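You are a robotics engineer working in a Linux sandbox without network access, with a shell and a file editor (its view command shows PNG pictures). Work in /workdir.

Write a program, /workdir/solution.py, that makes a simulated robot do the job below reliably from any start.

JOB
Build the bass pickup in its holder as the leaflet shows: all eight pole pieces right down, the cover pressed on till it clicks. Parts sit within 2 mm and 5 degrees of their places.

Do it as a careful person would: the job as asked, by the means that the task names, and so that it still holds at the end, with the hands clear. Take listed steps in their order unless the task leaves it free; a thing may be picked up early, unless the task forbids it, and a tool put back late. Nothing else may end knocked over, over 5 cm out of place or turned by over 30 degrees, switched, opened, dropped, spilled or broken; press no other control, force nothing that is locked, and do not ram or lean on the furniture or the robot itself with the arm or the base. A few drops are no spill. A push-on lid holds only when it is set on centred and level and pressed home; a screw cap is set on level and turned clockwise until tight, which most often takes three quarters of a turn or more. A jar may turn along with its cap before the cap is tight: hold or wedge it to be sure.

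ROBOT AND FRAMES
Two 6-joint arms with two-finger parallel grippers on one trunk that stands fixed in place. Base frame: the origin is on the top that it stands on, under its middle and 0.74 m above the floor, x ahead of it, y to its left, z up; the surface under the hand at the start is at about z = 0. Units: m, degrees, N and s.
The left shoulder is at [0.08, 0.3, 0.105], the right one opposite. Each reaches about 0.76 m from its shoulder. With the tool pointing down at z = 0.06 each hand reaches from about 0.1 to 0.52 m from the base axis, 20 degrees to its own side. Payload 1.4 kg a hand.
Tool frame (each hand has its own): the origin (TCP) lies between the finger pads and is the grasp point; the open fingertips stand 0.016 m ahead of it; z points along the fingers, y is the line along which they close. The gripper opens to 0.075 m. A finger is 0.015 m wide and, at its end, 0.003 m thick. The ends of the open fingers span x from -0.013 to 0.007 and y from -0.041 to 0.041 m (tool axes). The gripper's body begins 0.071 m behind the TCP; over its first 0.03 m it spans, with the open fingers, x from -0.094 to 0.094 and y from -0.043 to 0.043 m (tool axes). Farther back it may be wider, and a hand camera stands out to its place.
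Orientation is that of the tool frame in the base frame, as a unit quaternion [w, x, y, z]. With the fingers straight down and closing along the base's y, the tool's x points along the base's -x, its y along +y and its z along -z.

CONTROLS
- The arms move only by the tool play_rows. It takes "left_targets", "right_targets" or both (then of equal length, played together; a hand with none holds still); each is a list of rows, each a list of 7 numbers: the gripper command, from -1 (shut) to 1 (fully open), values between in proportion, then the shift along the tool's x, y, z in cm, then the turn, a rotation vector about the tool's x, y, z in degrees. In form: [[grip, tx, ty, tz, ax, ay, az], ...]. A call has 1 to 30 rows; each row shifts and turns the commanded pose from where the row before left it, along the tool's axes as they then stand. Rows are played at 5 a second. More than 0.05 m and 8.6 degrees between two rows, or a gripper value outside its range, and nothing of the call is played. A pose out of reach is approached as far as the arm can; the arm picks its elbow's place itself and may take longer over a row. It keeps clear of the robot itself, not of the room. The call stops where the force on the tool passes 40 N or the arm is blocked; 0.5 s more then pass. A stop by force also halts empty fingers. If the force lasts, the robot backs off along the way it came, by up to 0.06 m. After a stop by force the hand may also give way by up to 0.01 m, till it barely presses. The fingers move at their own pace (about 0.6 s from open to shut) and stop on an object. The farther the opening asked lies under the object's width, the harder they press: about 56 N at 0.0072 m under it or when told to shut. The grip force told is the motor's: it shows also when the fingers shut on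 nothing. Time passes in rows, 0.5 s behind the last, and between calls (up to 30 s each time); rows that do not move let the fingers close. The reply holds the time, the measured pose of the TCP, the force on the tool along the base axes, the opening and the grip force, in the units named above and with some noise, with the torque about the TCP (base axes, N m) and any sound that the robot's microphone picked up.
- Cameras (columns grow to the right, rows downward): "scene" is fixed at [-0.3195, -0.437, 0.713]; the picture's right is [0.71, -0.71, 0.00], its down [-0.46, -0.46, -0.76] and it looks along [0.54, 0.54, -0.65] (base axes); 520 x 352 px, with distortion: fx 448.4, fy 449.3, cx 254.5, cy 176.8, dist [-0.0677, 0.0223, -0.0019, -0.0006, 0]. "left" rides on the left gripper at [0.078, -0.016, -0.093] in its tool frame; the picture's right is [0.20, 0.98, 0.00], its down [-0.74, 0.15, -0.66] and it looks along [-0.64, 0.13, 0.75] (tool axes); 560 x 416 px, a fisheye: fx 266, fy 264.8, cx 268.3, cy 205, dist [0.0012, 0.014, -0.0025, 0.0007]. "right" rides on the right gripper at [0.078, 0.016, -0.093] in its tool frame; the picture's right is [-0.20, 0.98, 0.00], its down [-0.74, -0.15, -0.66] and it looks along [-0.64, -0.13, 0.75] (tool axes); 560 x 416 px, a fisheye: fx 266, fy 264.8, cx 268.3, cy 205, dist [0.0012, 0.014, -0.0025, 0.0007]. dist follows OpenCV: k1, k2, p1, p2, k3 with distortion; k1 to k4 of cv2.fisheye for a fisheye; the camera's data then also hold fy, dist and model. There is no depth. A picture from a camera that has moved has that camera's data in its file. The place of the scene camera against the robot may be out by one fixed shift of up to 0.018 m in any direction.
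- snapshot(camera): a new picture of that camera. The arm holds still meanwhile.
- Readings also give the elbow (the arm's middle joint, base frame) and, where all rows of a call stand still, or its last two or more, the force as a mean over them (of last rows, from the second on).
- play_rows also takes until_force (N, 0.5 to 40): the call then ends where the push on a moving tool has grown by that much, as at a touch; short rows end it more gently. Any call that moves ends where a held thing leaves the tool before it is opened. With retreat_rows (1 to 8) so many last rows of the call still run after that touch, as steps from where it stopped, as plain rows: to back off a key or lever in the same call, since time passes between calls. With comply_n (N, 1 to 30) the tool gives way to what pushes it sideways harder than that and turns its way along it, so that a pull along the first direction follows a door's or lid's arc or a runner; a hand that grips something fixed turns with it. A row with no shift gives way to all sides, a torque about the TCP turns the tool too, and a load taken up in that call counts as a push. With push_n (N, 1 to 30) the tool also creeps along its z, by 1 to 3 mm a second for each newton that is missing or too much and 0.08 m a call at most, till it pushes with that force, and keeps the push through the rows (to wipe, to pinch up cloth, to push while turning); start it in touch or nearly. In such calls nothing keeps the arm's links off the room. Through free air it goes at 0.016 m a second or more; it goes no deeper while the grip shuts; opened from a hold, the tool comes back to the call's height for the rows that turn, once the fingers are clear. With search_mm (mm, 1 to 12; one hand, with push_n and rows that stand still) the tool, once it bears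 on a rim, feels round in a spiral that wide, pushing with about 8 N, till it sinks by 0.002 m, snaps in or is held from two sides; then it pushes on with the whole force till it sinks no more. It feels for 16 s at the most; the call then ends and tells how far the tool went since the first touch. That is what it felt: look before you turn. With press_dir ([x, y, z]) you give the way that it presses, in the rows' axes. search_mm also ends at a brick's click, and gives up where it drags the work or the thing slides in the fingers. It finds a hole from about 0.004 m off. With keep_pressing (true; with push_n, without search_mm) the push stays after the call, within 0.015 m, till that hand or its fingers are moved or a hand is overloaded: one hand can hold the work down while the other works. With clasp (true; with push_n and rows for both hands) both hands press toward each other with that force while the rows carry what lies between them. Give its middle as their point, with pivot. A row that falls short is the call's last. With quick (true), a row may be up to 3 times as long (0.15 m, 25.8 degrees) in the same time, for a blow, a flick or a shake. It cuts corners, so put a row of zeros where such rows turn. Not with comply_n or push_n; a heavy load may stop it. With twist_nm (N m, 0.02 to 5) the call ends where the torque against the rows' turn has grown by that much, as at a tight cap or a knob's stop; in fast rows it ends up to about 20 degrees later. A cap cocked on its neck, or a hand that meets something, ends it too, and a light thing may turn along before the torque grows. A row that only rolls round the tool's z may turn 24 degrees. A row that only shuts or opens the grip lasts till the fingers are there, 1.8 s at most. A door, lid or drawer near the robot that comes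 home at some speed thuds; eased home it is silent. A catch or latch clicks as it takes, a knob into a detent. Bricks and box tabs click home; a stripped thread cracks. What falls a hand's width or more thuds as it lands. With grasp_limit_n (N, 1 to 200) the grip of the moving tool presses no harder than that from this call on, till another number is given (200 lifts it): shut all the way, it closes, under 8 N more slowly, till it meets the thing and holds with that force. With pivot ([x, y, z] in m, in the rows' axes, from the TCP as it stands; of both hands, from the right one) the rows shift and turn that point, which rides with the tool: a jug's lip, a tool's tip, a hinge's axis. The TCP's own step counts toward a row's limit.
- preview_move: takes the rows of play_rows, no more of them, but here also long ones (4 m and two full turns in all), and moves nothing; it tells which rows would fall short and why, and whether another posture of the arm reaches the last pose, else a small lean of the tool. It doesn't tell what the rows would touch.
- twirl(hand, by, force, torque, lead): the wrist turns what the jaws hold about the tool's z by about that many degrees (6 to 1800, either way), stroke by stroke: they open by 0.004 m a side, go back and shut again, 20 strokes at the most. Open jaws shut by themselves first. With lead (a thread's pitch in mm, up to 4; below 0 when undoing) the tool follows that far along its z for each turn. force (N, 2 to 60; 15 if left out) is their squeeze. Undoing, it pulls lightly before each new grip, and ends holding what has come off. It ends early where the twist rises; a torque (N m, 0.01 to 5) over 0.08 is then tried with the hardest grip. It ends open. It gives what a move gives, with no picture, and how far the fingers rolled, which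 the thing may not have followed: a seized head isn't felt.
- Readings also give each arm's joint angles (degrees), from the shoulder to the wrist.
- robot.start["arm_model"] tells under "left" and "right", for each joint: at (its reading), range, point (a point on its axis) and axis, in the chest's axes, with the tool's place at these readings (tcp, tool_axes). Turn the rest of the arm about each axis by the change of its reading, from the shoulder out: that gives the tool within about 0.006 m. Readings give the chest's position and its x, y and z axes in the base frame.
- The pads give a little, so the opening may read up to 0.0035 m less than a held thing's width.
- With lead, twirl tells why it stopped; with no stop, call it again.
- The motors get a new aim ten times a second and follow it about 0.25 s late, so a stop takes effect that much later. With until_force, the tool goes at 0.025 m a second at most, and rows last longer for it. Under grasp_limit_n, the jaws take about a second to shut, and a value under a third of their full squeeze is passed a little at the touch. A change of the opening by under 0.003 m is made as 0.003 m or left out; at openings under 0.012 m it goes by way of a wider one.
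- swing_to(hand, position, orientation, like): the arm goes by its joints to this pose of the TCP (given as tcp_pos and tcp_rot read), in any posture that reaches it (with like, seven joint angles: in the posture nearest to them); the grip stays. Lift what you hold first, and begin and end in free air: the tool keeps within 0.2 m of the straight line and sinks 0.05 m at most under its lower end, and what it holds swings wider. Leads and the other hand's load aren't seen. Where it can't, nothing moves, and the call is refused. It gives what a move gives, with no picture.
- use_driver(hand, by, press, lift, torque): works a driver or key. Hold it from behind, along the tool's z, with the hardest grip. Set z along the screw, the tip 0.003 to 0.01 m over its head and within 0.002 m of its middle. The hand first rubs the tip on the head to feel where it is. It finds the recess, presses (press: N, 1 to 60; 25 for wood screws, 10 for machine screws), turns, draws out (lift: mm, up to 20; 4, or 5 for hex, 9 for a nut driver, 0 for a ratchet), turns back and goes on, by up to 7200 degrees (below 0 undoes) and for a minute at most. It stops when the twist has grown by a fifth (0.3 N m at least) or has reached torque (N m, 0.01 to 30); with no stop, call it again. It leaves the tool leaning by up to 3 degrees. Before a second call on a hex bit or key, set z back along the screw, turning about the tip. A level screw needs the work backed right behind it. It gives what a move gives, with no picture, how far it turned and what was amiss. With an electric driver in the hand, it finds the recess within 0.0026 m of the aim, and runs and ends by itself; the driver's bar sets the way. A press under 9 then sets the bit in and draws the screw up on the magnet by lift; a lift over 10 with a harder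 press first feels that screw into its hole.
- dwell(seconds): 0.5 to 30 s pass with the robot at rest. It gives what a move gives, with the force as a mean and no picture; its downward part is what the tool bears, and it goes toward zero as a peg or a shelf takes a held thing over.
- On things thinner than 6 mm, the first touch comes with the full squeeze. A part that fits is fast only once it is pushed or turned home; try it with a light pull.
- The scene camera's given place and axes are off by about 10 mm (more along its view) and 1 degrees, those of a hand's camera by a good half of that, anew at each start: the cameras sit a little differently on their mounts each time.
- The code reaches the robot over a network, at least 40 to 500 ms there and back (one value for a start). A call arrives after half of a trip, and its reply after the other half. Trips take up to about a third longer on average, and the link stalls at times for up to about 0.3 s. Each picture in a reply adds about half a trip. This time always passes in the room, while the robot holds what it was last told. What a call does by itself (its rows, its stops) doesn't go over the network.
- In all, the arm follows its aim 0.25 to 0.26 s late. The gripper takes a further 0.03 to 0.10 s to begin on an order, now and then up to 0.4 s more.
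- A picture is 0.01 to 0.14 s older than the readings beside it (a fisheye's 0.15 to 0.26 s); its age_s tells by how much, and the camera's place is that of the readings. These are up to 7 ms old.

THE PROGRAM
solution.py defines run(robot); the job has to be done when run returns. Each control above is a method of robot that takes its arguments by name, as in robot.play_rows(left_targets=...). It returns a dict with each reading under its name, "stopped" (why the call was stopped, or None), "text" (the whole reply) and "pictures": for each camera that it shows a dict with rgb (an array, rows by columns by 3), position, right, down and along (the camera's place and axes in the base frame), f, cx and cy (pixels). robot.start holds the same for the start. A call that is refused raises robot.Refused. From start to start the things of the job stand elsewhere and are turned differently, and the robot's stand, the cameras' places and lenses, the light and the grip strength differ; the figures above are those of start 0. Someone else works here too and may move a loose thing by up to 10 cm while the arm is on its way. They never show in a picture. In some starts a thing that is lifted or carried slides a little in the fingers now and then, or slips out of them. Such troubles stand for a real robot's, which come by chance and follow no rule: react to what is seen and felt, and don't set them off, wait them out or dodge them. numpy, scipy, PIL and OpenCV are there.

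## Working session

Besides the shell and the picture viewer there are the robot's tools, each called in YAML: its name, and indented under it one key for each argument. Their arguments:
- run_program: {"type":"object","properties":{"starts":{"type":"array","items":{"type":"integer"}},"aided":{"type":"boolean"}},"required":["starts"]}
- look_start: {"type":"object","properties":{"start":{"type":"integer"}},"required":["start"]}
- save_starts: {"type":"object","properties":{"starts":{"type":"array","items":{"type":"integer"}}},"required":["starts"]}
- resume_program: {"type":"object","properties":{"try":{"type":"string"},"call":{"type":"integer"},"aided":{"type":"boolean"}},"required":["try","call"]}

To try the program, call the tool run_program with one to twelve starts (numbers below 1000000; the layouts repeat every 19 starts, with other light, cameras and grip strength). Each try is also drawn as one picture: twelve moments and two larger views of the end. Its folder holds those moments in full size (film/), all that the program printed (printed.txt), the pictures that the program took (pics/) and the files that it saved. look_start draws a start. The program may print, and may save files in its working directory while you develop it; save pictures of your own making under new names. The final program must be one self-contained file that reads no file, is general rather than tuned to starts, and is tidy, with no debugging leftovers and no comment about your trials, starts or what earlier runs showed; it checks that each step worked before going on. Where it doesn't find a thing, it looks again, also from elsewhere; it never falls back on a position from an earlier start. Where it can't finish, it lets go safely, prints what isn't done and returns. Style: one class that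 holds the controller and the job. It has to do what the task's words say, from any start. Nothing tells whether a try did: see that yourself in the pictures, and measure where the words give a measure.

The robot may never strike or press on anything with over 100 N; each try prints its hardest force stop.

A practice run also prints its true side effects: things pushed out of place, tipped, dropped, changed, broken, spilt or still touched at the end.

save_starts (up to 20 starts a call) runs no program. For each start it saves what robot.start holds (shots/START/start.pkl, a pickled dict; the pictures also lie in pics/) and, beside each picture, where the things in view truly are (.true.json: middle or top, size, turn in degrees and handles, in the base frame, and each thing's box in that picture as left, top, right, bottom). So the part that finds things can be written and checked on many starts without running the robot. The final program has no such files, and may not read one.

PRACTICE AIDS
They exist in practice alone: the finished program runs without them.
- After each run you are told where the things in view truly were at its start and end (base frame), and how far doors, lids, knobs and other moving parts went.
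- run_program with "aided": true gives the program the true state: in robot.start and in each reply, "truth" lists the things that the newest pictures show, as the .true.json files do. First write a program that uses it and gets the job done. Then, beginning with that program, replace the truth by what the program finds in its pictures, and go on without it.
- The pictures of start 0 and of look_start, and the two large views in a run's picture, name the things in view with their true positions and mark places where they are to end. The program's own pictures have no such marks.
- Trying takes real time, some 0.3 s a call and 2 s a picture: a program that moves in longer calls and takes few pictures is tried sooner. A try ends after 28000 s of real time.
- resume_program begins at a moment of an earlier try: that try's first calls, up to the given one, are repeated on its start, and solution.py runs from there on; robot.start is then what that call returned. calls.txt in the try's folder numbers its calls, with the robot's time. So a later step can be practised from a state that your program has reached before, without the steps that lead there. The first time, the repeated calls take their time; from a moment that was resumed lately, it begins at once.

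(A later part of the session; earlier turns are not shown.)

```bash
cd /workdir && ls && wc -l src/*.py dev/*.py && cat src/a_head.py
```

```text
dev
pics
runs
shots
solution.py
src
start0
tmp
  463 src/a_head.py
  431 src/b_see.py
  213 src/c_move.py
  171 src/d_job.py
   18 dev/base0.py
   64 dev/base1.py
   11 dev/build.py
   44 dev/ctl1.py
   52 dev/hooks.py
   14 dev/land.py
   13 dev/mont.py
   57 dev/off.py
    9 dev/show.py
   21 dev/util.py
   26 dev/vis0.py
  120 dev/vis1.py
 1727 total
"""Builds the bass pickup in its holder: baseplate, two coils, eight pole pieces, cover.

The arms are soft and their readings are off, so everything is steered by the hand cameras.
One Kalman filter holds the arms' errors, the cameras' mounts and the pose of every thing; it
is fed by fitting each thing's edges to the pictures.  Lengths are in metres and angles in
radians unless they are written with MM or DEG.  A thing's frame lies in the middle of its
foot, with x along its long side.
"""
from itertools import combinations
from types import SimpleNamespace as Record

import cv2
import numpy as np
from scipy.ndimage import gaussian_filter1d
from scipy.spatial.transform import Rotation

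MM, DEG = 0.001, np.pi / 180
QUADRANTS = np.array([(1, 1), (-1, 1), (1, -1), (-1, -1)])


# ---------------------------------------------------------------- rigid motions

def turn(axis, angle):
    """Rotation matrix about the x (0), y (1) or z (2) axis."""
    i, j = (axis + 1) % 3, (axis + 2) % 3
    matrix = np.eye(3)
    matrix[i, i] = matrix[j, j] = np.cos(angle)
    matrix[j, i] = np.sin(angle)
    matrix[i, j] = -matrix[j, i]
    return matrix


def frame(position=(0, 0, 0), axes=np.eye(3)):
    pose = np.eye(4)
    pose[:3, :3], pose[:3, 3] = axes, position
    return pose


def level(x, y, z, yaw):
    return frame((x, y, z), turn(2, yaw))


def inverse(pose):
    return frame(-pose[:3, :3].T @ pose[:3, 3], pose[:3, :3].T)


def moved(pose, points):
    return points @ pose[:3, :3].T + pose[:3, 3]


def from_twist(twist):
    return frame(twist[:3], cv2.Rodrigues(np.array(twist[3:], float))[0])


def to_twist(pose):
    return np.r_[pose[:3, 3], Rotation.from_matrix(pose[:3, :3]).as_rotvec()]


def yaw_of(pose):
    return np.arctan2(pose[1, 0], pose[0, 0])


def raised(pose, height):
    return frame((0, 0, height)) @ pose


def spread(shift, angle):
    """Standard deviations of a twist, given in millimetres and degrees."""
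    return np.r_[np.ones(3) * shift * MM, np.ones(3) * angle * DEG]


# ---------------------------------------------------------------- the arms

DOWN = np.diag([-1.0, 1.0, -1.0])
UPPER_ARM, FOREARM, WRIST = 0.264, np.array([0.245, 0, 0.06]), 0.074
HAND = np.array([0.044, 0, 0.1663])
JOINT_LOW = np.array([-148, -88, -88, -178, -88, -118]) * DEG
JOINT_HIGH = np.array([148, 118, 85, -2, 88, 118]) * DEG
FRICTION = np.array([0.5, 1.35, 0.9, 1.2, 0.88, 0.8]) * DEG      # how far a joint trails its command
BACKLASH = np.array([0.21, 0.05, 0.03, 0.15, 0.11, 0.11]) * DEG
STIFFNESS = np.array([80.0, 80.0, 80.0, 10.0, 10.0, 10.0])       # N m per radian
SHOULDER = np.eye(6)[1]
RUN_UP = 0.9 * DEG
FULL_OPENING, TRAVEL_HEIGHT = 0.075, 0.095

# An arm's part of the filter's state: errors of its joints, of its stand, its hand and its camera.
OFFSET, PLAY, SAG, DRIFT, FOOT, PALM, MOUNT = (np.arange(6) + 6 * k for k in range(7))
DRIFT_SIZE = np.array([0.05, 0.05, 0.05, 0.07, 0.07, 0.06]) * DEG
ARM_MEAN = np.r_[np.zeros(6), BACKLASH, np.array([0, -0.1, -0.42, -0.3, -0.3, 0]) * DEG, np.zeros(6),
                 spread(0, (0, -1, 0)), spread((-1.6, 0, -1), 0), np.zeros(6)]
ARM_SPREAD = np.r_[np.array([0.4, 0.3, 0.3, 2.2, 1.5, 2.2]) * DEG, np.full(6, 0.05 * DEG),
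                   np.array([0, 0.04, 0.1, 0.3, 0.5, 0]) * DEG, DRIFT_SIZE,
                   spread(40, (0.2, 0.25, 0.1)), spread((0.6, 0.6, 1.0), 0.2), spread((5, 4, 6), 0.5)]


def forward(base, joints):
    axes = turn(2, joints[0])
    position = base + axes[:, 0] * 0.02
    for angle, link in zip(joints[1:4], ((0, 0, UPPER_ARM), FOREARM, (0, 0, -WRIST))):
        axes = axes @ turn(1, angle)
        position = position + axes @ link
    axes = axes @ turn(0, joints[4]) @ turn(2, joints[5]) @ DOWN
    return frame(position + axes @ HAND, axes)


def backward(base, pose):
    """Joint angles for a tool pose; None if it is out of reach."""
    wrist = pose[:3, 3] - pose[:3, :3] @ HAND - base
    swing = np.arctan2(wrist[1], wrist[0])
    axes = turn(2, -swing) @ pose[:3, :3] @ DOWN
    pitch = np.arctan2(axes[0, 2], axes[2, 2])
    out = np.hypot(wrist[0], wrist[1]) - 0.02 + WRIST * np.sin(pitch)
    up = wrist[2] + WRIST * np.cos(pitch)
    fore = np.linalg.norm(FOREARM)
    cosine = (out ** 2 + up ** 2 - UPPER_ARM ** 2 - fore ** 2) / (2 * UPPER_ARM * fore)
    if abs(cosine) > 1:
        return None
    bend = np.arccos(cosine)
    shoulder = np.arctan2(out, up) - np.arctan2(fore * np.sin(bend), UPPER_ARM + fore * cosine)
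    elbow = bend - np.arctan2(FOREARM[0], FOREARM[2])
    return np.array([swing, shoulder, elbow, pitch - shoulder - elbow,
                     -np.arcsin(axes[1, 2]), np.arctan2(axes[1, 0], axes[1, 1])])


def jacobian(base, joints):
    """Shift and turn of the tool, in base axes, per radian of each joint."""
    pose = forward(base, joints)
    columns = []
    for step in np.eye(6) * 1e-6:
        other = forward(base, joints + step)
        spin = other[:3, :3] @ pose[:3, :3].T
        columns.append(np.r_[other[:3, 3] - pose[:3, 3], spin[2, 1], spin[0, 2], spin[1, 0]])
    return np.array(columns).T * 1e6


def gravity_load(base, joints):
    """Rough measure of the weight that each joint bears."""
    motion = jacobian(base, joints)
    hand = forward(base, joints)[:3, :3] @ (-0.044, 0, -0.13)
    load = motion[2] + np.cross(hand, (0, 0, 1)) @ motion[3:]
    load[1] -= 0.2 * np.sin(joints[1])
    return 10 * load


def joint_margin(joints):
    return -np.pi if joints is None else min((joints - JOINT_LOW).min(), (JOINT_HIGH - joints).min())


def hand_pose(position, yaw=0.0, lean=0.0):
    """Tool pointing down, facing along yaw, its fingers leaning forward by lean."""
    return frame(position, turn(2, yaw) @ turn(1, -lean) @ DOWN)


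# ---------------------------------------------------------------- edge models
# A model is a table of edge samples.  Each has a point, a tangent, an outward direction, the
# side from which it is seen (1 from outside, -1 from inside, 0 always) and colour weights
# under which the inside is the brighter (all zero: any change of colour will do), and a weight.

POINT, TANGENT, OUTWARD, SIDE, COLOUR, WEIGHT = slice(0, 3), slice(3, 6), slice(6, 9), 9, slice(10, 13), 13
WARM, BRIGHT, ANY = np.array([1.0, 0, -1.0]), np.array([0.4, 0.45, 0.15]), np.zeros(3)
YELLOW, CREAM = np.array([0.5, 0.5, -1.0]), np.array([0.55, 0.45, 0])
DARK, BROWN, LIT = np.array([-0.1, -0.3, -0.6]), np.array([0.3, 0, -1.0]), np.array([0.2, 0.2, 0.8])


def samples(points, tangents, outward, side, colour):
    table = np.ones((len(points), 14))
    table[:, POINT], table[:, TANGENT], table[:, OUTWARD] = np.array(points) * MM, tangents, outward
    table[:, SIDE], table[:, COLOUR] = side, colour
    return table


def flat_edges(points, outward, z, side, colour):
    """Level edges, given for one quadrant and mirrored into all four."""
    points = (QUADRANTS[:, None] * points).reshape(-1, 2)
    outward = (QUADRANTS[:, None] * outward).reshape(-1, 2)
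    outward = np.c_[outward, np.zeros(len(points))]
    return samples(np.c_[points, np.full(len(points), z)], np.cross((0, 0, 1), outward), outward, side, colour)


def straight(start, end, z, count, side, colour):
    along = np.subtract(end, start) / np.linalg.norm(np.subtract(end, start))
    points = np.linspace(start + 1.2 * along, end - 1.2 * along, count)
    return flat_edges(points, np.tile((along[1], -along[0]), (count, 1)), z, side, colour)


def arc(centre, radius, z, count, side, colour, sweep=360):
    angles = (np.arange(count) + 0.5) * sweep * DEG / count
    outward = np.c_[np.cos(angles), np.sin(angles)]
    return flat_edges(centre + radius * outward, outward, z, side, colour)


def outline(a, b, radius, z, side, colour):
    """A rounded rectangle of half sizes a and b."""
    parts = [straight((a - radius, b), (0, b), z, round((a - radius) / 3.5), side, colour)]
    if b - radius > 4:
        parts.append(straight((a, 0), (a, b - radius), z, round((b - radius) / 3), side, colour))
    if radius:
        parts.append(arc((a - radius, b - radius), radius, z, round(radius / 1.7), side, colour, 90))
    return np.vstack(parts)


def doubtful(edges):
    edges[:, WEIGHT] = 0.05
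    return edges


def board_edges(a, b, height):
    return np.vstack([outline(a, b, 0, height, -1, WARM), outline(a, b, 0, height, 1, LIT), outline(a, b, 0, 0, 1, BROWN)])


def nest_edges(z_notch, z_rim, side):
    return np.vstack([straight((27.9, 21), (0, 21), z_notch, 8, side, -WARM),
                      straight((27.9, 27.9), (27.9, 21), z_notch, 3, side, -WARM),
                      straight((53.55, 30.9), (27.9, 30.9), z_rim, 8, side, -WARM),
                      straight((53.55, 0), (53.55, 30.9), z_rim, 10, side, -WARM)])


def post_edges(eye, x, y, radius, heights, colour):
    """The two flanks of an upright round post, as they are seen from eye."""
    flank = np.cross((0, 0, 1), eye / MM - (x, y, 0))
    flank /= np.linalg.norm(flank) + 1e-12
    return np.vstack([samples([(x, y, z) + radius * outward for z in heights], (0, 0, 1), outward, 0, colour)
                      for outward in (flank, -flank)])


FINGER_OUTER = np.array([(7, 2.95, 16), (7.2, 7.7, -11.5), (7.4, 22.8, -48)])
FINGER_INNER = np.array([(7, 0, 16), (-4.5, 0, 16), (-20.4, 0.13, -2.4), (-40.3, 1.7, -23.7), (-56.6, 2.75, -41.8)])


def finger_edges(opening):
    """Outline of both fingers in the tool frame; the inner edges show only when they are wide apart."""
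    runs = [(*FINGER_OUTER[:2], 8, (0, 1, 0)), (*FINGER_OUTER[1:], 12, (0, 1, 0)),
            (FINGER_INNER[0], FINGER_OUTER[0], 1, (0, 0, 1))]
    if opening > 0.045:
        runs += [(*FINGER_INNER[k:k + 2], count, (0, -1, 0)) for k, count in enumerate((2, 6, 6, 5))]
    table = []
    for start, end, count, outward in runs:
        share = (np.arange(count) + 1) / (count + 1)
        points = start + np.outer(share, end - start) + (0, opening / 2 / MM, 0)
        for mirror in np.array([(1, 1, 1), (1, -1, 1)]):
            table.append(samples(points * mirror, (end - start) * mirror / np.linalg.norm(end - start),
                                 outward * mirror, 0, DARK))
    return np.vstack(table)


def box(a, b, z0, z1, x0=None):
    return np.array([(-a if x0 is None else x0, -b, z0), (a, b, z1)]) * MM


def kind(count, size, rests, edges, colour, boxes=(), posts=()):
    """count: how many there are; size: half length, half width, height; rests: heights it is found at."""
    return Record(count=count, size=np.array(size) * MM, rests=np.array(rests) * MM, colour=colour,
                  edges=np.vstack(edges), boxes=list(boxes), posts=posts)


KINDS = {
    "holder": kind(1, (84.3, 49.5, 12), [0], [
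        board_edges(84.3, 49.5, 12),
        nest_edges(12, 12, 1), nest_edges(21.9, 25.35, -1), arc((72.7, 37.9), 4.15, 12.3, 10, 0, -WARM)], "wood",
        [box(53.55, 21, 12, 21.9), box(53.55, 30.9, 12, 24.4, 27.9), box(-27.9, 30.9, 12, 24.4, -53.55)]),
    "block": kind(1, (72.5, 39.8, 11), [0], [
        board_edges(72.5, 39.8, 11),
        *[arc((x, 22), 5.4, 11, 8, 0, (-1, 0, 0.5)) for x in (18, 54)]], "wood"),
    "coil": kind(2, (44.85, 11.05, 14), [0], [
        outline(44.85, 11.05, 9.15, 14, -1, CREAM), outline(44.85, 11.05, 9.15, 13.5, 1, CREAM),
        *[arc((x, 0), 4.92, 14, 8, 0, -BRIGHT, 180) for x in (9.5, 28.5)],
        arc((40.45, 0), 1.7, 14, 3, 0, -BRIGHT, 180)], "cream"),
    "cover": kind(1, (48.6, 26.65, 18), [0], [
        outline(48.2, 26.25, 4.9, 18, -1, DARK), outline(48.6, 26.65, 5.3, 0, 1, DARK),
        *[arc((x, 12), 5.37, 18.1, 10, 0, ANY) for x in (9.5, 28.5)]], "black"),
    "plate": kind(1, (48.85, 26.55, 2.6), [18, 0], [
        outline(48.85, 26.55, 4.9, 2.6, -1, YELLOW), *[doubtful(outline(48.85, 26.55, 4.9, z, 1, YELLOW)) for z in (0, 2.6)]], "brass",
        posts=[(x, y, 1.3, (3.5, 5, 6.5, 8), -BRIGHT) for x, y in QUADRANTS * (40.45, 12)]),
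    "pole": kind(8, (4.75, 4.75, 21), [0], [arc((0, 0), 4.6, 21, 4, 0, ANY, 90), arc((0, 0), 4.7, 0.2, 3, 1, ANY, 90)], "steel",
                 posts=[(0, 0, 4.75, np.linspace(1.5, 19.5, 9), ANY)]),
}
BLOCK_HOLES = np.array([(x, y, 4) for x in (-54, -18, 18, 54) for y in (-22, 22)]) * MM
POLE_RANGE = 0.3      # beyond this a pole is too small to be told
LEAFLET_LENGTH, LEAFLET_HEIGHT, LEAFLET_LEAN = 0.42, 0.27, 20 * DEG


# ---------------------------------------------------------------- gripping and keeping clear

def handling(grip_line, entry, depth, turns, miss, tilt, yaw):
    """grip_line: height of the fingertips over the part's foot; entry: height over its seat at which it first
    touches; depth: how far it is led in from there; turns: in how many ways it fits; then the misses that will do."""
    return Record(grip_line=grip_line * MM, entry=entry * MM, depth=depth * MM, turns=np.arange(turns) * 2 * np.pi / turns,
                  tolerance=spread(miss, (tilt, tilt, yaw)))


HANDLING = {"plate": handling(-4, 3.5, 3.5, 2, 0.5, 1.2, 0.6), "coil": handling(9.5, 7.4, 3, 2, 0.4, 1.2, 0.5),
            "pole": handling(12.5, 14, 8, 24, 0.35, 1.2, 25), "cover": handling(8, 14.1, 11, 2, 0.5, 1.2, 0.6)}
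PINCH = np.array([0, 0, 0.012])      # the point between the pads that a part is held at
NEST_FLOOR, ROW, PITCH = 0.0219, 0.012, 0.019
MAST_RADIUS = 0.05


def grip_pose(name, lean):
    """The tool's pose in the frame of the part that it holds."""
    tips = 0.004 * np.cos(lean) + max(0.007 * np.sin(lean), -0.0045 * np.sin(lean))
    return hand_pose((0, 0, HANDLING[name].grip_line + tips), 0, lean) @ frame(-PINCH)


def hand_points(opening):
    """Points on the fingers, the gripper's body, its camera and the wrist, in the tool frame."""
    points = [(x, y, z) for x in np.linspace(-94, 94, 9) for y in (-45, -20, 0, 20, 45) for z in (-69, -105)]
    points += [(45 * np.cos(a) - 44, 45 * np.sin(a), z) for a in np.arange(8) * 45 * DEG for z in (-150, -200, -250)]
    for z in (16, 12, 8, 3, -3, -10, -18, -28, -40, -55):
        far = np.interp(-z, -FINGER_INNER[1:, 2], FINGER_INNER[1:, 0])
        thick = np.interp(-z, -FINGER_OUTER[:, 2], FINGER_OUTER[:, 1])
        points += [(x, side * (opening / 2 / MM + y), z) for x in np.linspace(far, 7, 3 + round(-far / 7))
                   for y in (0, thick) for side in (1, -1)]
    return np.array(points) * MM


def body_points(name):
    a, b, height = KINDS[name].size
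    return np.array([(x, y, z) for x in np.linspace(-a, a, 2 + round(a / 0.006))
                     for y in np.linspace(-b, b, 2 + round(b / 0.006)) for z in (0, height)])


def box_distance(points, bounds):
    beyond = np.maximum(bounds[0] - points, points - bounds[1])
    return (np.linalg.norm(beyond.clip(0), axis=1) + beyond.max(1).clip(None, 0)).min()


# ---------------------------------------------------------------- pictures

def project(lens, points):
    """Pixels of points given in a fisheye camera's frame."""
    off_axis = np.hypot(points[..., 0], points[..., 1]) + 1e-12
    angle = np.arctan2(off_axis, points[..., 2])
    scale = angle * np.polyval([*lens["dist"][::-1], 1], angle * angle) / off_axis
    return np.stack([lens["f"] * scale * points[..., 0] + lens["cx"],
                     lens["fy"] * scale * points[..., 1] + lens["cy"]], -1)


def camera_pose(picture):
    left, _, right = np.linalg.svd(np.array([picture["right"], picture["down"], picture["along"]]).T)
    return frame(picture["position"], left @ right)


def pick_pixels(image, pixels, mode=cv2.INTER_LINEAR):
    pixels = pixels.astype(np.float32)
    return cv2.remap(image, pixels[..., 0], pixels[..., 1], mode)


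def hidden(points, eye, bounds, slack=0.0004):
    """Which points a box hides from the eye."""
    rays = eye - points + 1e-12
    near, far = (bounds[0] + slack - points) / rays, (bounds[1] - slack - points) / rays
    return np.maximum(np.minimum(near, far).max(1), 0) < np.minimum(np.maximum(near, far).min(1), 1)


def edge_pixels(lens, pose, edges):
    """Pixel, tangent and outward normal of each edge sample."""
    points = edges[:, POINT]
    pixels = project(lens, moved(pose, points))
    along = project(lens, moved(pose, points + 1e-4 * edges[:, TANGENT])) - pixels
    outward = project(lens, moved(pose, points + 1e-4 * edges[:, OUTWARD])) - pixels
    along /= np.linalg.norm(along, axis=1, keepdims=True) + 1e-12
    normals = along[:, ::-1] * (1, -1)
    return pixels, along, normals * np.where((normals * outward).sum(1) < 0, -1, 1)[:, None]


def edge_motion(lens, pose, points, normals):
    """Pixels that each sample moves along its normal per unit of a twist of its thing."""
    pixels = project(lens, moved(pose, points))
    shift = np.stack([((project(lens, moved(pose, points + step)) - pixels) * normals).sum(1)
                      for step in np.eye(3) * 1e-6], 1) * 1e6
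    return np.c_[shift, np.cross(points, shift)]


def find_edges(shot, pose, edges, reach):
    """The likeliest edge within reach pixels of each sample: its pixel, normal and strength."""
    pixels, along, normals = edge_pixels(shot.lens, pose, edges)
    steps = np.arange(-reach - 3, reach + 3.01, 0.5)
    scan = pixels[:, None] + steps[:, None] * normals[:, None]
    profile = sum(pick_pixels(shot.light, scan + k * along[:, None], cv2.INTER_CUBIC) for k in (-0.8, 0, 0.8)) / 3
    change = -2 * gaussian_filter1d(profile, 1.6, axis=1, order=1)
    weights = edges[:, None, COLOUR]
    slope = np.where(weights.any(2), (change * weights).sum(2), np.linalg.norm(change, axis=2) / np.sqrt(3))
    peaks = np.zeros(slope.shape, bool)
    peaks[:, 6:-6] = (slope[:, 6:-6] >= slope[:, 5:-7]) & (slope[:, 6:-6] > slope[:, 7:-5])
    merit = np.where(peaks, slope * np.exp(-0.5 * (steps / (1.1 * reach)) ** 2), 0)
    rows, best = np.arange(len(edges)), merit.argmax(1).clip(1)
    before, top, after = (slope[rows, best + k] for k in (-1, 0, 1))
    offset = steps[best] + (0.25 * (before - after) / np.minimum(before - 2 * top + after, -1e-9)).clip(-0.5, 0.5)
    brightness = profile[rows, best].mean(1) + 1
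    strength = np.where(merit[rows, best] > 0, top / (0.7 + 0.02 * brightness), 0)
    return pixels + offset[:, None] * normals, normals, strength, np.tanh(4 * change[rows, best].mean(1) / brightness)


def fit_edges(shot, pose, edges, prior):
    """Fits a model to a picture, starting from pose with the covariance prior.

    A seventh unknown lets the bright side of all edges swell.  Gives the pose in the camera's
    frame, the edges' information matrix and remaining pull there, and the share of the samples
    that found their edge."""
    points, weights = edges[:, POINT], edges[:, WEIGHT]
    motion = edge_motion(shot.lens, pose, points, edge_pixels(shot.lens, pose, edges)[2])
    doubt = np.sqrt(np.percentile(((motion @ prior) * motion).sum(1), 80))
    stiffness, guess = np.diag([0.0] * 6 + [0.25 ** -2]), np.zeros(7)
    stiffness[:6, :6] = np.linalg.inv(prior)
    for reach in [r for r in (12, 8, 5) if r < 4 * doubt] + [3, 2, 1.5]:
        current = pose @ from_twist(guess[:6])
        found, normals, strength, swell = find_edges(shot, current, edges, reach)
        trust = ramp(strength, 0.75, 2.25)
        motion = np.c_[edge_motion(shot.lens, current, points, normals), swell]
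        for scale in max(reach / 4, 0.4) * np.array([2.5, 1.5, 1, 1, 1]):
            pixels = project(shot.lens, moved(pose @ from_twist(guess[:6]), points))
            miss = ((found - pixels) * normals).sum(1) - swell * guess[6]
            weighted = motion.T * weights * trust / (scale ** 2 + miss ** 2) * min(1, 60 / weights.sum())
            information, pull = weighted @ motion, weighted @ miss
            step = np.linalg.solve(information + stiffness, pull - stiffness @ guess)
            guess = guess + step
    pull = pull - information @ step
    coupling = information[:6, 6] / (information[6, 6] + stiffness[6, 6])
    return Record(pose=pose @ from_twist(guess[:6]), information=information[:6, :6] - np.outer(coupling, information[6, :6]),
                  pull=pull[:6], found=(abs(miss) < 0.7) * trust, match=np.average((abs(miss) < 0.7) * trust, weights=weights), edges=edges,
                  swell=guess[6])


def ends_found(fit, length):
    """For each end of a long thing: 1 if its edge was found, -1 if it was not, 0 if it is out of view."""
    ends = [fit.found[sign * fit.edges[:, 0] > length - 0.003] for sign in (1, -1)]
    return np.array([0 if len(end) < 4 else 1 if end.mean() > 0.3 else -1 for end in ends])


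def ramp(values, start, end):
    return np.clip((values - start) / (end - start), 0, 1)


def colour_map(tint, colour):
    """How much each pixel looks like a material; tint is the log colour against the table's."""
    warmth, lightness = tint[..., 0] - tint[..., 2], tint.mean(-1)
    wood = ramp(warmth, 0.6, 0.95)
    cream = ramp(tint[..., 0], 0.25, 0.5) * ramp(warmth, 0.15, 0.35) * ramp(lightness, -0.05, 0.15)
    return {"wood": wood, "cream": cream, "brass": np.maximum(wood, cream),
            "black": ramp(lightness, -0.35, -0.7)}[colour]


def footprint_kernel(name, yaw, cell):
    """Template that answers to a thing's top in a map of its colour."""
    a, b, _ = KINDS[name].size
    grid = np.arange(-round((np.hypot(a, b) + 0.014) / cell), round((np.hypot(a, b) + 0.014) / cell) + 1) * cell
    along = abs(grid[:, None] * np.cos(yaw) + grid * np.sin(yaw))
    across = abs(grid * np.cos(yaw) - grid[:, None] * np.sin(yaw))
    outside = np.maximum(along - a, across - b)
    inside, around = outside < 0, (outside > 0.002) & (outside < 0.013)
    if name == "holder":
        nest = (along < 0.05) & (across < 0.022)
        inside &= (along > 0.056) | (across > 0.033)
        return (inside / inside.sum() - 0.5 * around / around.sum() - 0.5 * nest / nest.sum()).astype(np.float32)
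    return (inside / inside.sum() - around / around.sum()).astype(np.float32)


def disc_contrast(image, cell):
    """How far a pole's top stands out from nearly all that lies around it."""
    smooth = cv2.GaussianBlur(image, (0, 0), 0.0014 / cell)
    around = [np.roll(smooth, np.round(0.008 / cell * np.array([np.cos(a), np.sin(a)])).astype(int), (0, 1))
              for a in np.arange(12) * 30 * DEG]
    return smooth - np.sort(around, axis=0)[-3], np.median(around, axis=0)
```

```bash
cd /workdir && cat src/b_see.py
```

```text
class PickupBuilder:
    """The controller and the job."""

    def __init__(self, robot):
        self.robot = robot
        self.state, self.cov = np.zeros(0), np.zeros((0, 0))
        self.things, self.paper_border, self.leaflet, self.heard = [], np.zeros((0, 2)), None, ""
        self.arms = [self.new_arm("left", 1), self.new_arm("right", -1)]
        self.read(robot.start)
        for arm in self.arms:
            as_read = forward(arm.base, arm.joints)
            arm.mount = inverse(as_read) @ camera_pose(robot.start["pictures"][arm.name])
            # In its starting posture a hand's place is read about right, though its turn is not.
            self.state[arm.slots] = ARM_MEAN
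            self.fuse(lambda state: self.tool(arm, state), arm.slots,
                      Record(pose=as_read, information=np.diag(spread(1.5, 1e3) ** -2), pull=np.zeros(6)))

    def new_arm(self, name, side):
        return Record(name=name, side=side, base=np.array([0.06, 0.3 * side, 0.105]), slots=self.new_slots(ARM_SPREAD),
                      joints=None, command=None, flank=np.zeros(6), friction=FRICTION.copy(), grip=1.0,
                      held=None, mount_known=False, parked=True)

    # ------------------------------------------------------------ the filter

    def new_slots(self, deviations):
        old = len(self.state)
        self.state = np.r_[self.state, np.zeros(len(deviations))]
        self.cov = np.pad(self.cov, (0, len(deviations)))
        self.cov[old:, old:] = np.diag(deviations ** 2)
        return np.arange(old, len(self.state))

    def set_pose(self, thing, pose, deviations, arm=None):
        """Starts a thing's estimate afresh, in the table's frame or in an arm's tool frame."""
        thing.origin, thing.arm = pose, arm
        self.state[thing.slots] = self.cov[thing.slots, :] = self.cov[:, thing.slots] = 0
        self.cov[thing.slots, thing.slots] = deviations ** 2

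    def add_thing(self, name, pose):
        thing = Record(name=name, kind=KINDS[name], slots=self.new_slots(np.zeros(6)), seat=None, sightings=0)
        self.set_pose(thing, pose, spread((40, 40, 0.15), (0.15, 0.15, 0.01 if name == "pole" else 20)))
        self.things.append(thing)
        return thing

    def rebase(self, thing, arm, spin=0.0):
        """Carries a thing's estimate over into an arm's tool frame or (None) back into the table's."""
        def model(state):
            pose = self.own_pose(thing, state) @ level(0, 0, 0, spin)
            return inverse(self.tool(arm, state)) @ pose if arm else self.tool(thing.arm, state) @ pose
        slots = np.r_[(arm or thing.arm).slots, thing.slots]
        pose, slope = self.linearise(model, slots, self.state)
        self.cov[thing.slots, :] = slope @ self.cov[slots, :]
        self.cov[:, thing.slots] = self.cov[:, slots] @ slope.T
        self.state[thing.slots] = 0
        (arm or thing.arm).held = thing if arm else None
        thing.origin, thing.arm = pose, arm

    def pin(self, thing, pose, deviations, parent=None):
        """Tells the filter that a thing has this pose in its frame, or on a parent thing."""
        def model(state):
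            return (inverse(self.own_pose(parent, state)) if parent else np.eye(4)) @ self.own_pose(thing, state)
        self.fuse(model, np.r_[parent.slots, thing.slots] if parent else thing.slots,
                  Record(pose=pose, information=np.diag(deviations ** -2), pull=np.zeros(6)))

    def loosen(self, thing, deviations):
        """Allows for a thing having shifted."""
        self.cov[thing.slots, thing.slots] += deviations ** 2

    def named(self, name):
        return [thing for thing in self.things if thing.name == name]

    def note_joints(self, arm, joints):
        """Takes over new joint readings; an error learnt at one place fades as the joint moves on."""
        flank = arm.flank if arm.command is None else np.tanh((arm.command - joints) / (0.25 * DEG))
        if arm.joints is not None:
            keep = np.exp(-abs(joints - arm.joints) / (12 * DEG) - 0.1 * abs(flank - arm.flank) - 0.005)
            slots = arm.slots[DRIFT]
            self.state[slots] *= keep
            self.cov[slots, :] *= keep[:, None]
            self.cov[:, slots] *= keep
            self.cov[slots, slots] += (1 - keep ** 2) * DRIFT_SIZE ** 2
        arm.joints, arm.flank, arm.load = joints, flank, gravity_load(arm.base, joints)

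    def read(self, reply):
        for arm in self.arms:
            a = np.array(reply[arm.name + "_joint angles"])
            joints = np.array([-arm.side * a[0], a[1], a[3] - 90, a[4] - 90, arm.side * (a[5] - 90), arm.side * a[6]]) * DEG
            # The tool's place is told more finely than the angles are.
            motion = jacobian(arm.base, joints)[:3]
            miss = reply[arm.name + "_tcp_pos"] - forward(arm.base, joints)[:3, 3]
            self.note_joints(arm, joints + motion.T @ np.linalg.solve(motion @ motion.T + 0.027 * np.eye(3), miss))
            arm.opening = reply[arm.name + "_gripper_width"]
            arm.force = np.array(reply[arm.name + "_contact_force"])

    def joint_error(self, arm, state, flank, load):
        """True joint angles less their readings."""
        own = state[arm.slots]
        return own[OFFSET] + own[DRIFT] - own[PLAY] * flank + own[SAG] * load

    def foot(self, arm, state):
        """How the whole arm stands against the table."""
        return frame(arm.base) @ from_twist(state[arm.slots[FOOT]]) @ frame(-arm.base)

    def tool(self, arm, state=None):
        """Where the tool truly is."""
        state = self.state if state is None else state
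        joints = arm.joints + self.joint_error(arm, state, arm.flank, arm.load)
        return self.foot(arm, state) @ forward(arm.base, joints) @ from_twist(state[arm.slots[PALM]])

    def mount(self, arm, state=None):
        return arm.mount @ from_twist((self.state if state is None else state)[arm.slots[MOUNT]])

    def camera(self, arm):
        return self.tool(arm) @ self.mount(arm)

    def own_pose(self, thing, state=None):
        """A thing's pose on the table or, if it is held, in the tool frame."""
        return thing.origin @ from_twist((self.state if state is None else state)[thing.slots])

    def pose(self, thing):
        return self.tool(thing.arm) @ self.own_pose(thing) if thing.arm else self.own_pose(thing)

    def view_model(self, arm, thing):
        """The pose of a thing (None: of the tool) in an arm's camera as a function of the state."""
        def model(state):
            pose = inverse(self.mount(arm, state))
            if thing and not thing.arm:
                pose = pose @ inverse(self.tool(arm, state))
            return pose @ self.own_pose(thing, state) if thing else pose
        slots = arm.slots if thing and not thing.arm else arm.slots[MOUNT]
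        return model, np.r_[slots, thing.slots] if thing else slots

    @staticmethod
    def linearise(model, slots, state):
        pose = model(state)
        back, columns = inverse(pose), []
        for slot in slots:
            nudged = state.copy()
            nudged[slot] += 1e-6
            change = back @ model(nudged)
            columns.append((*change[:3, 3], change[2, 1], change[0, 2], change[1, 0]))
        return pose, np.array(columns).T * 1e6

    def expect(self, arm, thing):
        """Expected pose in the camera, and its covariance."""
        model, slots = self.view_model(arm, thing)
        pose, slope = self.linearise(model, slots, self.state)
        return pose, slope @ self.cov[np.ix_(slots, slots)] @ slope.T + np.diag(spread(0.15, 0.15) ** 2)

    def fuse(self, model, slots, fit):
        """Iterated Kalman update with a fitted pose."""
        soften = np.linalg.inv(np.eye(6) + fit.information * spread(0.1, 0.12) ** 2)
        information, start = soften @ fit.information, self.state
        for _ in range(3):
            pose, slope = self.linearise(model, slots, self.state)
            miss = to_twist(inverse(pose) @ fit.pose)
            cross = self.cov[:, slots] @ slope.T
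            gain = cross @ np.linalg.inv(np.eye(6) + information @ slope @ cross[slots])
            self.state = start + gain @ (information @ (miss + slope @ (self.state - start)[slots]) + soften @ fit.pull)
            if np.linalg.norm(miss[:3]) < 3 * MM and np.linalg.norm(miss[3:]) < 1.5 * DEG:
                break
        self.cov -= gain @ information @ cross.T
        self.cov = (self.cov + self.cov.T) / 2

    # ------------------------------------------------------------ seeing

    def look(self, arm):
        """Takes a picture and brings all estimates up to date; returns the things seen."""
        return self.study(arm, self.robot.snapshot(camera=arm.name)["pictures"][arm.name])

    def study(self, arm, picture):
        self.note_joints(arm, backward(arm.base, camera_pose(picture) @ inverse(arm.mount)))
        rgb = np.asarray(picture["rgb"], np.float32)
        shot = Record(arm=arm, lens=picture, rgb=rgb, light=136 * (rgb / 200) ** 2.2, fits={}, absent=set())
        if arm.opening > 0.018 and not arm.held:
            self.see_fingers(shot)
        shot.clear = self.clear_pixels(shot)
        shot.tint = self.tint(shot)
        self.track_all(shot)
        self.note_leaflet(shot)
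        for name, sort in KINDS.items():
            known = self.named(name)
            if len(known) < sort.count or name == "pole" or any(self.is_overdue(shot, thing) for thing in known):
                for fit in self.detect(shot, name):
                    self.take_in(shot, name, fit)
        lost = [thing for thing in self.things if id(thing) in shot.absent and thing.name != "holder" and self.is_overdue(shot, thing)]
        dbg('study', self, shot, lost)
        self.things = [thing for thing in self.things if not any(thing is other for other in lost)]
        return shot

    def see_fingers(self, shot):
        """The fingers' outline tells where the camera sits on the hand."""
        arm, edges = shot.arm, finger_edges(shot.arm.opening)
        pose, prior = self.expect(arm, None)
        if not arm.mount_known:
            image = cv2.GaussianBlur(np.log(shot.light @ -DARK.astype(np.float32) + 3), (0, 0), 2.5)
            slopes = np.dstack([cv2.Sobel(image, -1, 1, 0), cv2.Sobel(image, -1, 0, 1)])
            shifts = np.mgrid[-10:11, -8:9, -10:11].reshape(3, -1).T * 1.5 * MM
            pixels = project(shot.lens, moved(pose, edges[:, POINT] + shifts[:, None]))
            merit = (pick_pixels(slopes, pixels) * edge_pixels(shot.lens, pose, edges)[2]).sum(2).clip(-1, 1).sum(1)
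            pose, prior = pose @ frame(shifts[merit.argmax()]), np.diag(spread(2, 0.6) ** 2)
        fit = fit_edges(shot, pose, edges, prior)
        dbg('fingers', self, shot, fit)
        if fit.match > 0.6:
            self.fuse(*self.view_model(arm, None), fit)
            arm.mount_known = True

    def clear_pixels(self, shot):
        """Pixels that neither the lens's rim nor the hand covers."""
        lens, arm = shot.lens, shot.arm
        clear = np.zeros(shot.rgb.shape[:2], np.uint8)
        cv2.circle(clear, (round(lens["cx"]), round(lens["cy"])), round(1.08 * lens["f"]), 1, -1)
        hulls = [np.array([(x, y, z) for x in (-94, 12) for y in (-50, 50) for z in (-59, -100)])]
        for mirror in (1, -1):
            for part in ([*FINGER_OUTER[:2], *FINGER_INNER[:3], (7.2, 0, -11.5)],
                         [*FINGER_OUTER[1:], *FINGER_INNER[2:], (7.2, 0, -11.5), (8, 28, -60), (8, 0, -60), (-75, 3, -60)]):
                hulls.append((np.array(part) + (0, arm.opening / 2 / MM, 0)) * (1, mirror, 1))
        for hull in hulls:
            points = np.linspace(hull[:, None], hull[None], 6).reshape(-1, 3) * MM
            pixels = project(lens, moved(inverse(self.mount(arm)), points))
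            cv2.fillConvexPoly(clear, cv2.convexHull(pixels.round().astype(np.int32)), 0)
        return cv2.erode(clear, np.ones((5, 5), np.uint8), borderValue=0)

    def top_view(self, shot, image, z, cell, half):
        """An image as seen from above on the plane at height z: grid points, values, and which are in view."""
        camera = self.camera(shot.arm)
        middle = camera[:2, 3] + camera[:2, 2] * 0.5 * half
        steps = np.arange(-half, half, cell)
        points = np.dstack([*np.meshgrid(middle[0] + steps, middle[1] + steps, indexing="ij"), np.full((len(steps),) * 2, z)])
        pixels = project(shot.lens, moved(inverse(camera), points))
        return points, pick_pixels(image, pixels), pick_pixels(shot.clear, pixels, cv2.INTER_NEAREST) > 0

    def tint(self, shot):
        """Log colours against the table's, which is the common cool colour below the hand."""
        logs = np.log(cv2.GaussianBlur(shot.rgb, (0, 0), 0.7) + 8)
        _, values, seen = self.top_view(shot, logs, 0, 0.004, 0.25)
        values = values[seen]
        warmth = values[:, 0] - values[:, 2]
        return logs - np.median(values[warmth < np.percentile(warmth, 5) + 0.15], axis=0)

    def visible_edges(self, shot, name, pose, thing=None):
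        """The samples of a model that the camera can see, and their share of all that face it."""
        eye, sort = inverse(pose)[:3, 3], KINDS[name]
        edges = np.vstack([sort.edges, *[post_edges(eye, *post) for post in sort.posts]])
        facing = np.sign(((eye - edges[:, POINT]) * edges[:, OUTWARD]).sum(1))
        keep = (edges[:, SIDE] == 0) | (edges[:, SIDE] == facing)
        for bounds in sort.boxes:
            keep &= ~hidden(edges[:, POINT], eye, bounds)
        edges = edges[keep]
        points = moved(pose, edges[:, POINT])
        keep = pick_pixels(shot.clear, project(shot.lens, points)[None], cv2.INTER_NEAREST)[0] > 0
        if keep.any():
            camera = self.camera(shot.arm)
            for other in self.things:
                if other is not thing and (thing or other.name != name):
                    to_other = inverse(self.pose(other)) @ camera
                    a, b, height = other.kind.size
                    for bounds in [np.array([(-a, -b, 0), (a, b, height)]), *other.kind.boxes]:
                        keep &= ~hidden(moved(to_other, points), to_other[:3, 3], bounds)
        return edges[keep], keep.mean()

    def in_view(self, shot, thing):
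        """Share of a thing's edges that the picture should show."""
        if thing.arm not in (None, shot.arm):
            return 0
        pose = inverse(self.camera(shot.arm)) @ self.pose(thing)
        if np.linalg.norm(pose[:3, 3]) > (POLE_RANGE if thing.name == "pole" else 0.38):
            return 0
        return self.visible_edges(shot, thing.name, pose, thing)[1]

    def is_overdue(self, shot, thing):
        """A loose thing that should show plainly, but was not seen."""
        return (id(thing) not in shot.fits and not thing.arm and thing.seat is None
                and self.in_view(shot, thing) > 0.75)

    def track_all(self, shot):
        for thing in sorted(self.things, key=lambda thing: -thing.kind.size[0]):
            if id(thing) not in shot.fits and self.in_view(shot, thing) > 0.2:
                self.track(shot, thing)

    def track(self, shot, thing):
        pose, prior = self.expect(shot.arm, thing)
        if np.trace(prior[:3, :3]) > ((3 if thing.name == "pole" else 8) * MM) ** 2:
            return
        edges = self.visible_edges(shot, thing.name, pose, thing)[0]
        fit = fit_edges(shot, pose, edges, 2 * prior)
        miss = to_twist(inverse(pose) @ fit.pose)
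        fit.surprise = miss @ np.linalg.solve(prior, miss)
        dbg('track', self, shot, thing, fit)
        slid = thing.name != "pole" and thing.seat is None and ends_found(fit, thing.kind.size[0]).min() < 0
        if fit.match > 0.5 and not slid:
            if fit.surprise > 16:
                self.loosen(thing, spread((10, 10, 0), (0, 0, 5)) if not thing.arm else spread(3, 3))
            self.accept(shot, thing, fit)
        elif fit.match < 0.3:
            shot.absent.add(id(thing))

    def accept(self, shot, thing, fit):
        self.fuse(*self.view_model(shot.arm, thing), fit)
        shot.fits[id(thing)] = fit
        thing.sightings += 1

    def detect(self, shot, name):
        """Searches the whole picture for things of a kind; yields their fits."""
        if name == "pole":
            yield from self.detect_poles(shot)
            return
        sort, cell = KINDS[name], 0.0025
        for rest in sort.rests:
            points, tint, seen = self.top_view(shot, shot.tint, rest + sort.size[2], cell, 0.28)
            image = ((2 * colour_map(tint, sort.colour) - 1) * seen).astype(np.float32)
            yaws = np.arange(0, 180, 7.5) * DEG
            answers = np.array([cv2.filter2D(image, -1, footprint_kernel(name, yaw, cell), borderType=cv2.BORDER_CONSTANT)
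                                for yaw in yaws])
            best = answers.max(0)
            for _ in range(sort.count + 2):
                i, j = np.unravel_index(best.argmax(), best.shape)
                if best[i, j] < 0.9:
                    break
                guess = level(*points[i, j, :2], rest, yaws[answers[:, i, j].argmax()])
                score = best[i, j]  #D
                best[np.linalg.norm(points - points[i, j], axis=2) < 0.02 + sort.size[1]] = 0
                fit = self.verify(shot, name, guess)
                dbg('detect', self, shot, name, guess, score, fit)
                if fit and fit.match > 0.7 and ends_found(fit, sort.size[0]).sum() >= (1 if sort.colour == "wood" else 2):
                    fit.rest = rest
                    yield fit

    def detect_poles(self, shot):
        """A standing pole's top is redder than the table, and bluer than the block."""
        cell, guesses, camera = 0.00125, [], self.camera(shot.arm)
        points, tint, seen = self.top_view(shot, shot.tint, 0.021, cell, 0.22)
        contrast = disc_contrast(1.5 * tint[..., 0] - 0.5 * tint[..., 2], cell)[0]
        on_table = disc_contrast(tint[..., 0] - tint[..., 2], cell)[1] < 0.3
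        peaks = (contrast == cv2.dilate(contrast, np.ones((11, 11)))) & (contrast > 0.1) & on_table & seen
        guesses += [frame((x, y, 0)) for x, y, _ in points[peaks][np.argsort(-contrast[peaks])][:20]]
        for block in self.named("block"):
            if id(block) in shot.fits:
                points, tint, seen = self.top_view(shot, shot.tint, 0.025, cell, 0.22)
                contrast = disc_contrast(tint[..., 2], cell)[0] * seen
                for hole in moved(self.pose(block), BLOCK_HOLES):
                    near = np.linalg.norm(points[..., :2] - hole[:2], axis=2) < 0.003
                    if near.any() and contrast[near].max() > 0.15:
                        guesses.append(frame(hole))
        for guess in guesses:
            if np.linalg.norm(guess[:3, 3] - camera[:3, 3]) < POLE_RANGE and self.on_work_area(guess[:3, 3]):
                fit = self.verify(shot, "pole", guess)
                dbg('detect', self, shot, "pole", guess, 0, fit)
                if fit and fit.match > 0.6:
                    fit.rest = guess[2, 3]
                    yield fit

    def on_work_area(self, point):
        return (0.02 < point[0] < 0.56 and abs(point[1]) < 0.56 and np.hypot(*point[:2]) > 0.055
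                and all(np.linalg.norm(point[:2] - arm.base[:2]) > 0.05 for arm in self.arms))

    def note_leaflet(self, shot):
        """Collects the places where the table ends against pale paper."""
        points, tint, seen = self.top_view(shot, shot.tint, 0, 0.004, 0.3)
        warmth = tint[..., 0] - tint[..., 2]
        table, paper = seen & (warmth < 0.22), seen & (warmth > 0.22) & (warmth < 0.8) & (tint.mean(-1) > -0.1)
        border = table[:-3] & table[1:-2] & paper[2:-1] & paper[3:]
        border &= np.linalg.norm(points[2:-1] - self.camera(shot.arm)[:3, 3], axis=2) < 0.36
        self.paper_border = np.vstack([self.paper_border, points[2:-1][border][:, :2] - (0.002, 0)])

    def find_leaflet(self):
        """The leaflet's foot is the longest straight border: its middle, facing away, and half its length."""
        border, best = self.paper_border[self.paper_border[:, 0] > 0.3], (0,)
        for yaw in np.arange(-30, 30.1, 1) * DEG:
            depth, along = (border @ turn(2, yaw)[:2, :2]).T
            for distance in np.arange(0.33, 0.62, 0.002):
                bins = np.unique(np.round(along[abs(depth - distance) < 0.003] / 0.006)) * 0.006
                if len(bins) > best[0]:
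                    best = len(bins), yaw, distance, bins
        if best[0] < 20:
            return None
        _, yaw, distance, bins = best
        starts = np.arange(bins[0] - LEAFLET_LENGTH, bins[-1], 0.005)
        counts = np.array([np.sum((bins > start) & (bins < start + LEAFLET_LENGTH)) for start in starts])
        first, last = starts[counts >= counts.max() - 2][[0, -1]]
        return level(0, 0, 0, yaw) @ frame((distance, (first + last + LEAFLET_LENGTH) / 2, 0)), (last - first + LEAFLET_LENGTH) / 2

    def verify(self, shot, name, guess):
        """Fits a model near a guessed pose; None if that place is taken or mostly out of view."""
        for thing in self.things:
            inside = abs(moved(inverse(self.pose(thing)), guess[:3, 3])[:2]) < thing.kind.size[:2] + 0.003
            in_block = thing.name == "block" and name == "pole" and guess[2, 3] > 0.002
            if inside.all() and not thing.arm and not in_block and (id(thing) in shot.fits or thing.seat is not None):
                return None
        doubt = spread((4, 4, 3), (2, 2, 5)) if not shot.fits else spread((4, 4, 1), (0.5, 0.5, 5))
        if name == "pole":
            doubt = np.minimum(doubt, spread((1, 1, 3), (2, 2, 0.1)))
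        best = None
        for shift in (0,) if name == "pole" else (0, 0.007, -0.007, 0.014, -0.014):
            pose = inverse(self.camera(shot.arm)) @ guess @ frame((shift, 0, 0))
            for scale in (1, 0.5):
                edges, share = self.visible_edges(shot, name, pose)
                if share < 0.6:
                    return best
                fit = fit_edges(shot, pose, edges, np.diag(doubt * scale) ** 2)
                pose = fit.pose
            if not best or fit.match > best.match:
                best = fit
            if best.match > 0.93 or best.match < 0.3:
                break
        return best

    def take_in(self, shot, name, fit):
        """Ties a find to the known thing that it agrees with, or else enters it as new."""
        unseen = [thing for thing in self.things
                  if thing.name == name and id(thing) not in shot.fits and not thing.arm and thing.seat is None]
        for thing in unseen:
            pose, prior = self.expect(shot.arm, thing)
            if pose[:3, 0] @ fit.pose[:3, 0] < 0:
                flip = np.array([-1, -1, 1, -1, -1, 1])
                fit.pose = fit.pose @ level(0, 0, 0, np.pi)
                fit.information, fit.pull = fit.information * np.outer(flip, flip), fit.pull * flip
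            miss = to_twist(inverse(pose) @ fit.pose)
            if name == "holder" or miss @ np.linalg.solve(prior + np.diag(spread(1.5, 1.5) ** 2), miss) < 16:
                break
        else:
            pose = self.camera(shot.arm) @ fit.pose
            if name != "pole" and len(self.named(name)) >= KINDS[name].count:
                if not unseen:
                    return
                gone = min(unseen, key=lambda thing: np.linalg.norm(self.pose(thing)[:3, 3] - pose[:3, 3]))
                self.things = [thing for thing in self.things if thing is not gone]
            thing = self.add_thing(name, level(*pose[:2, 3], fit.rest, 0 if name == "pole" else yaw_of(pose)))
        self.accept(shot, thing, fit)
        self.track_all(shot)
```

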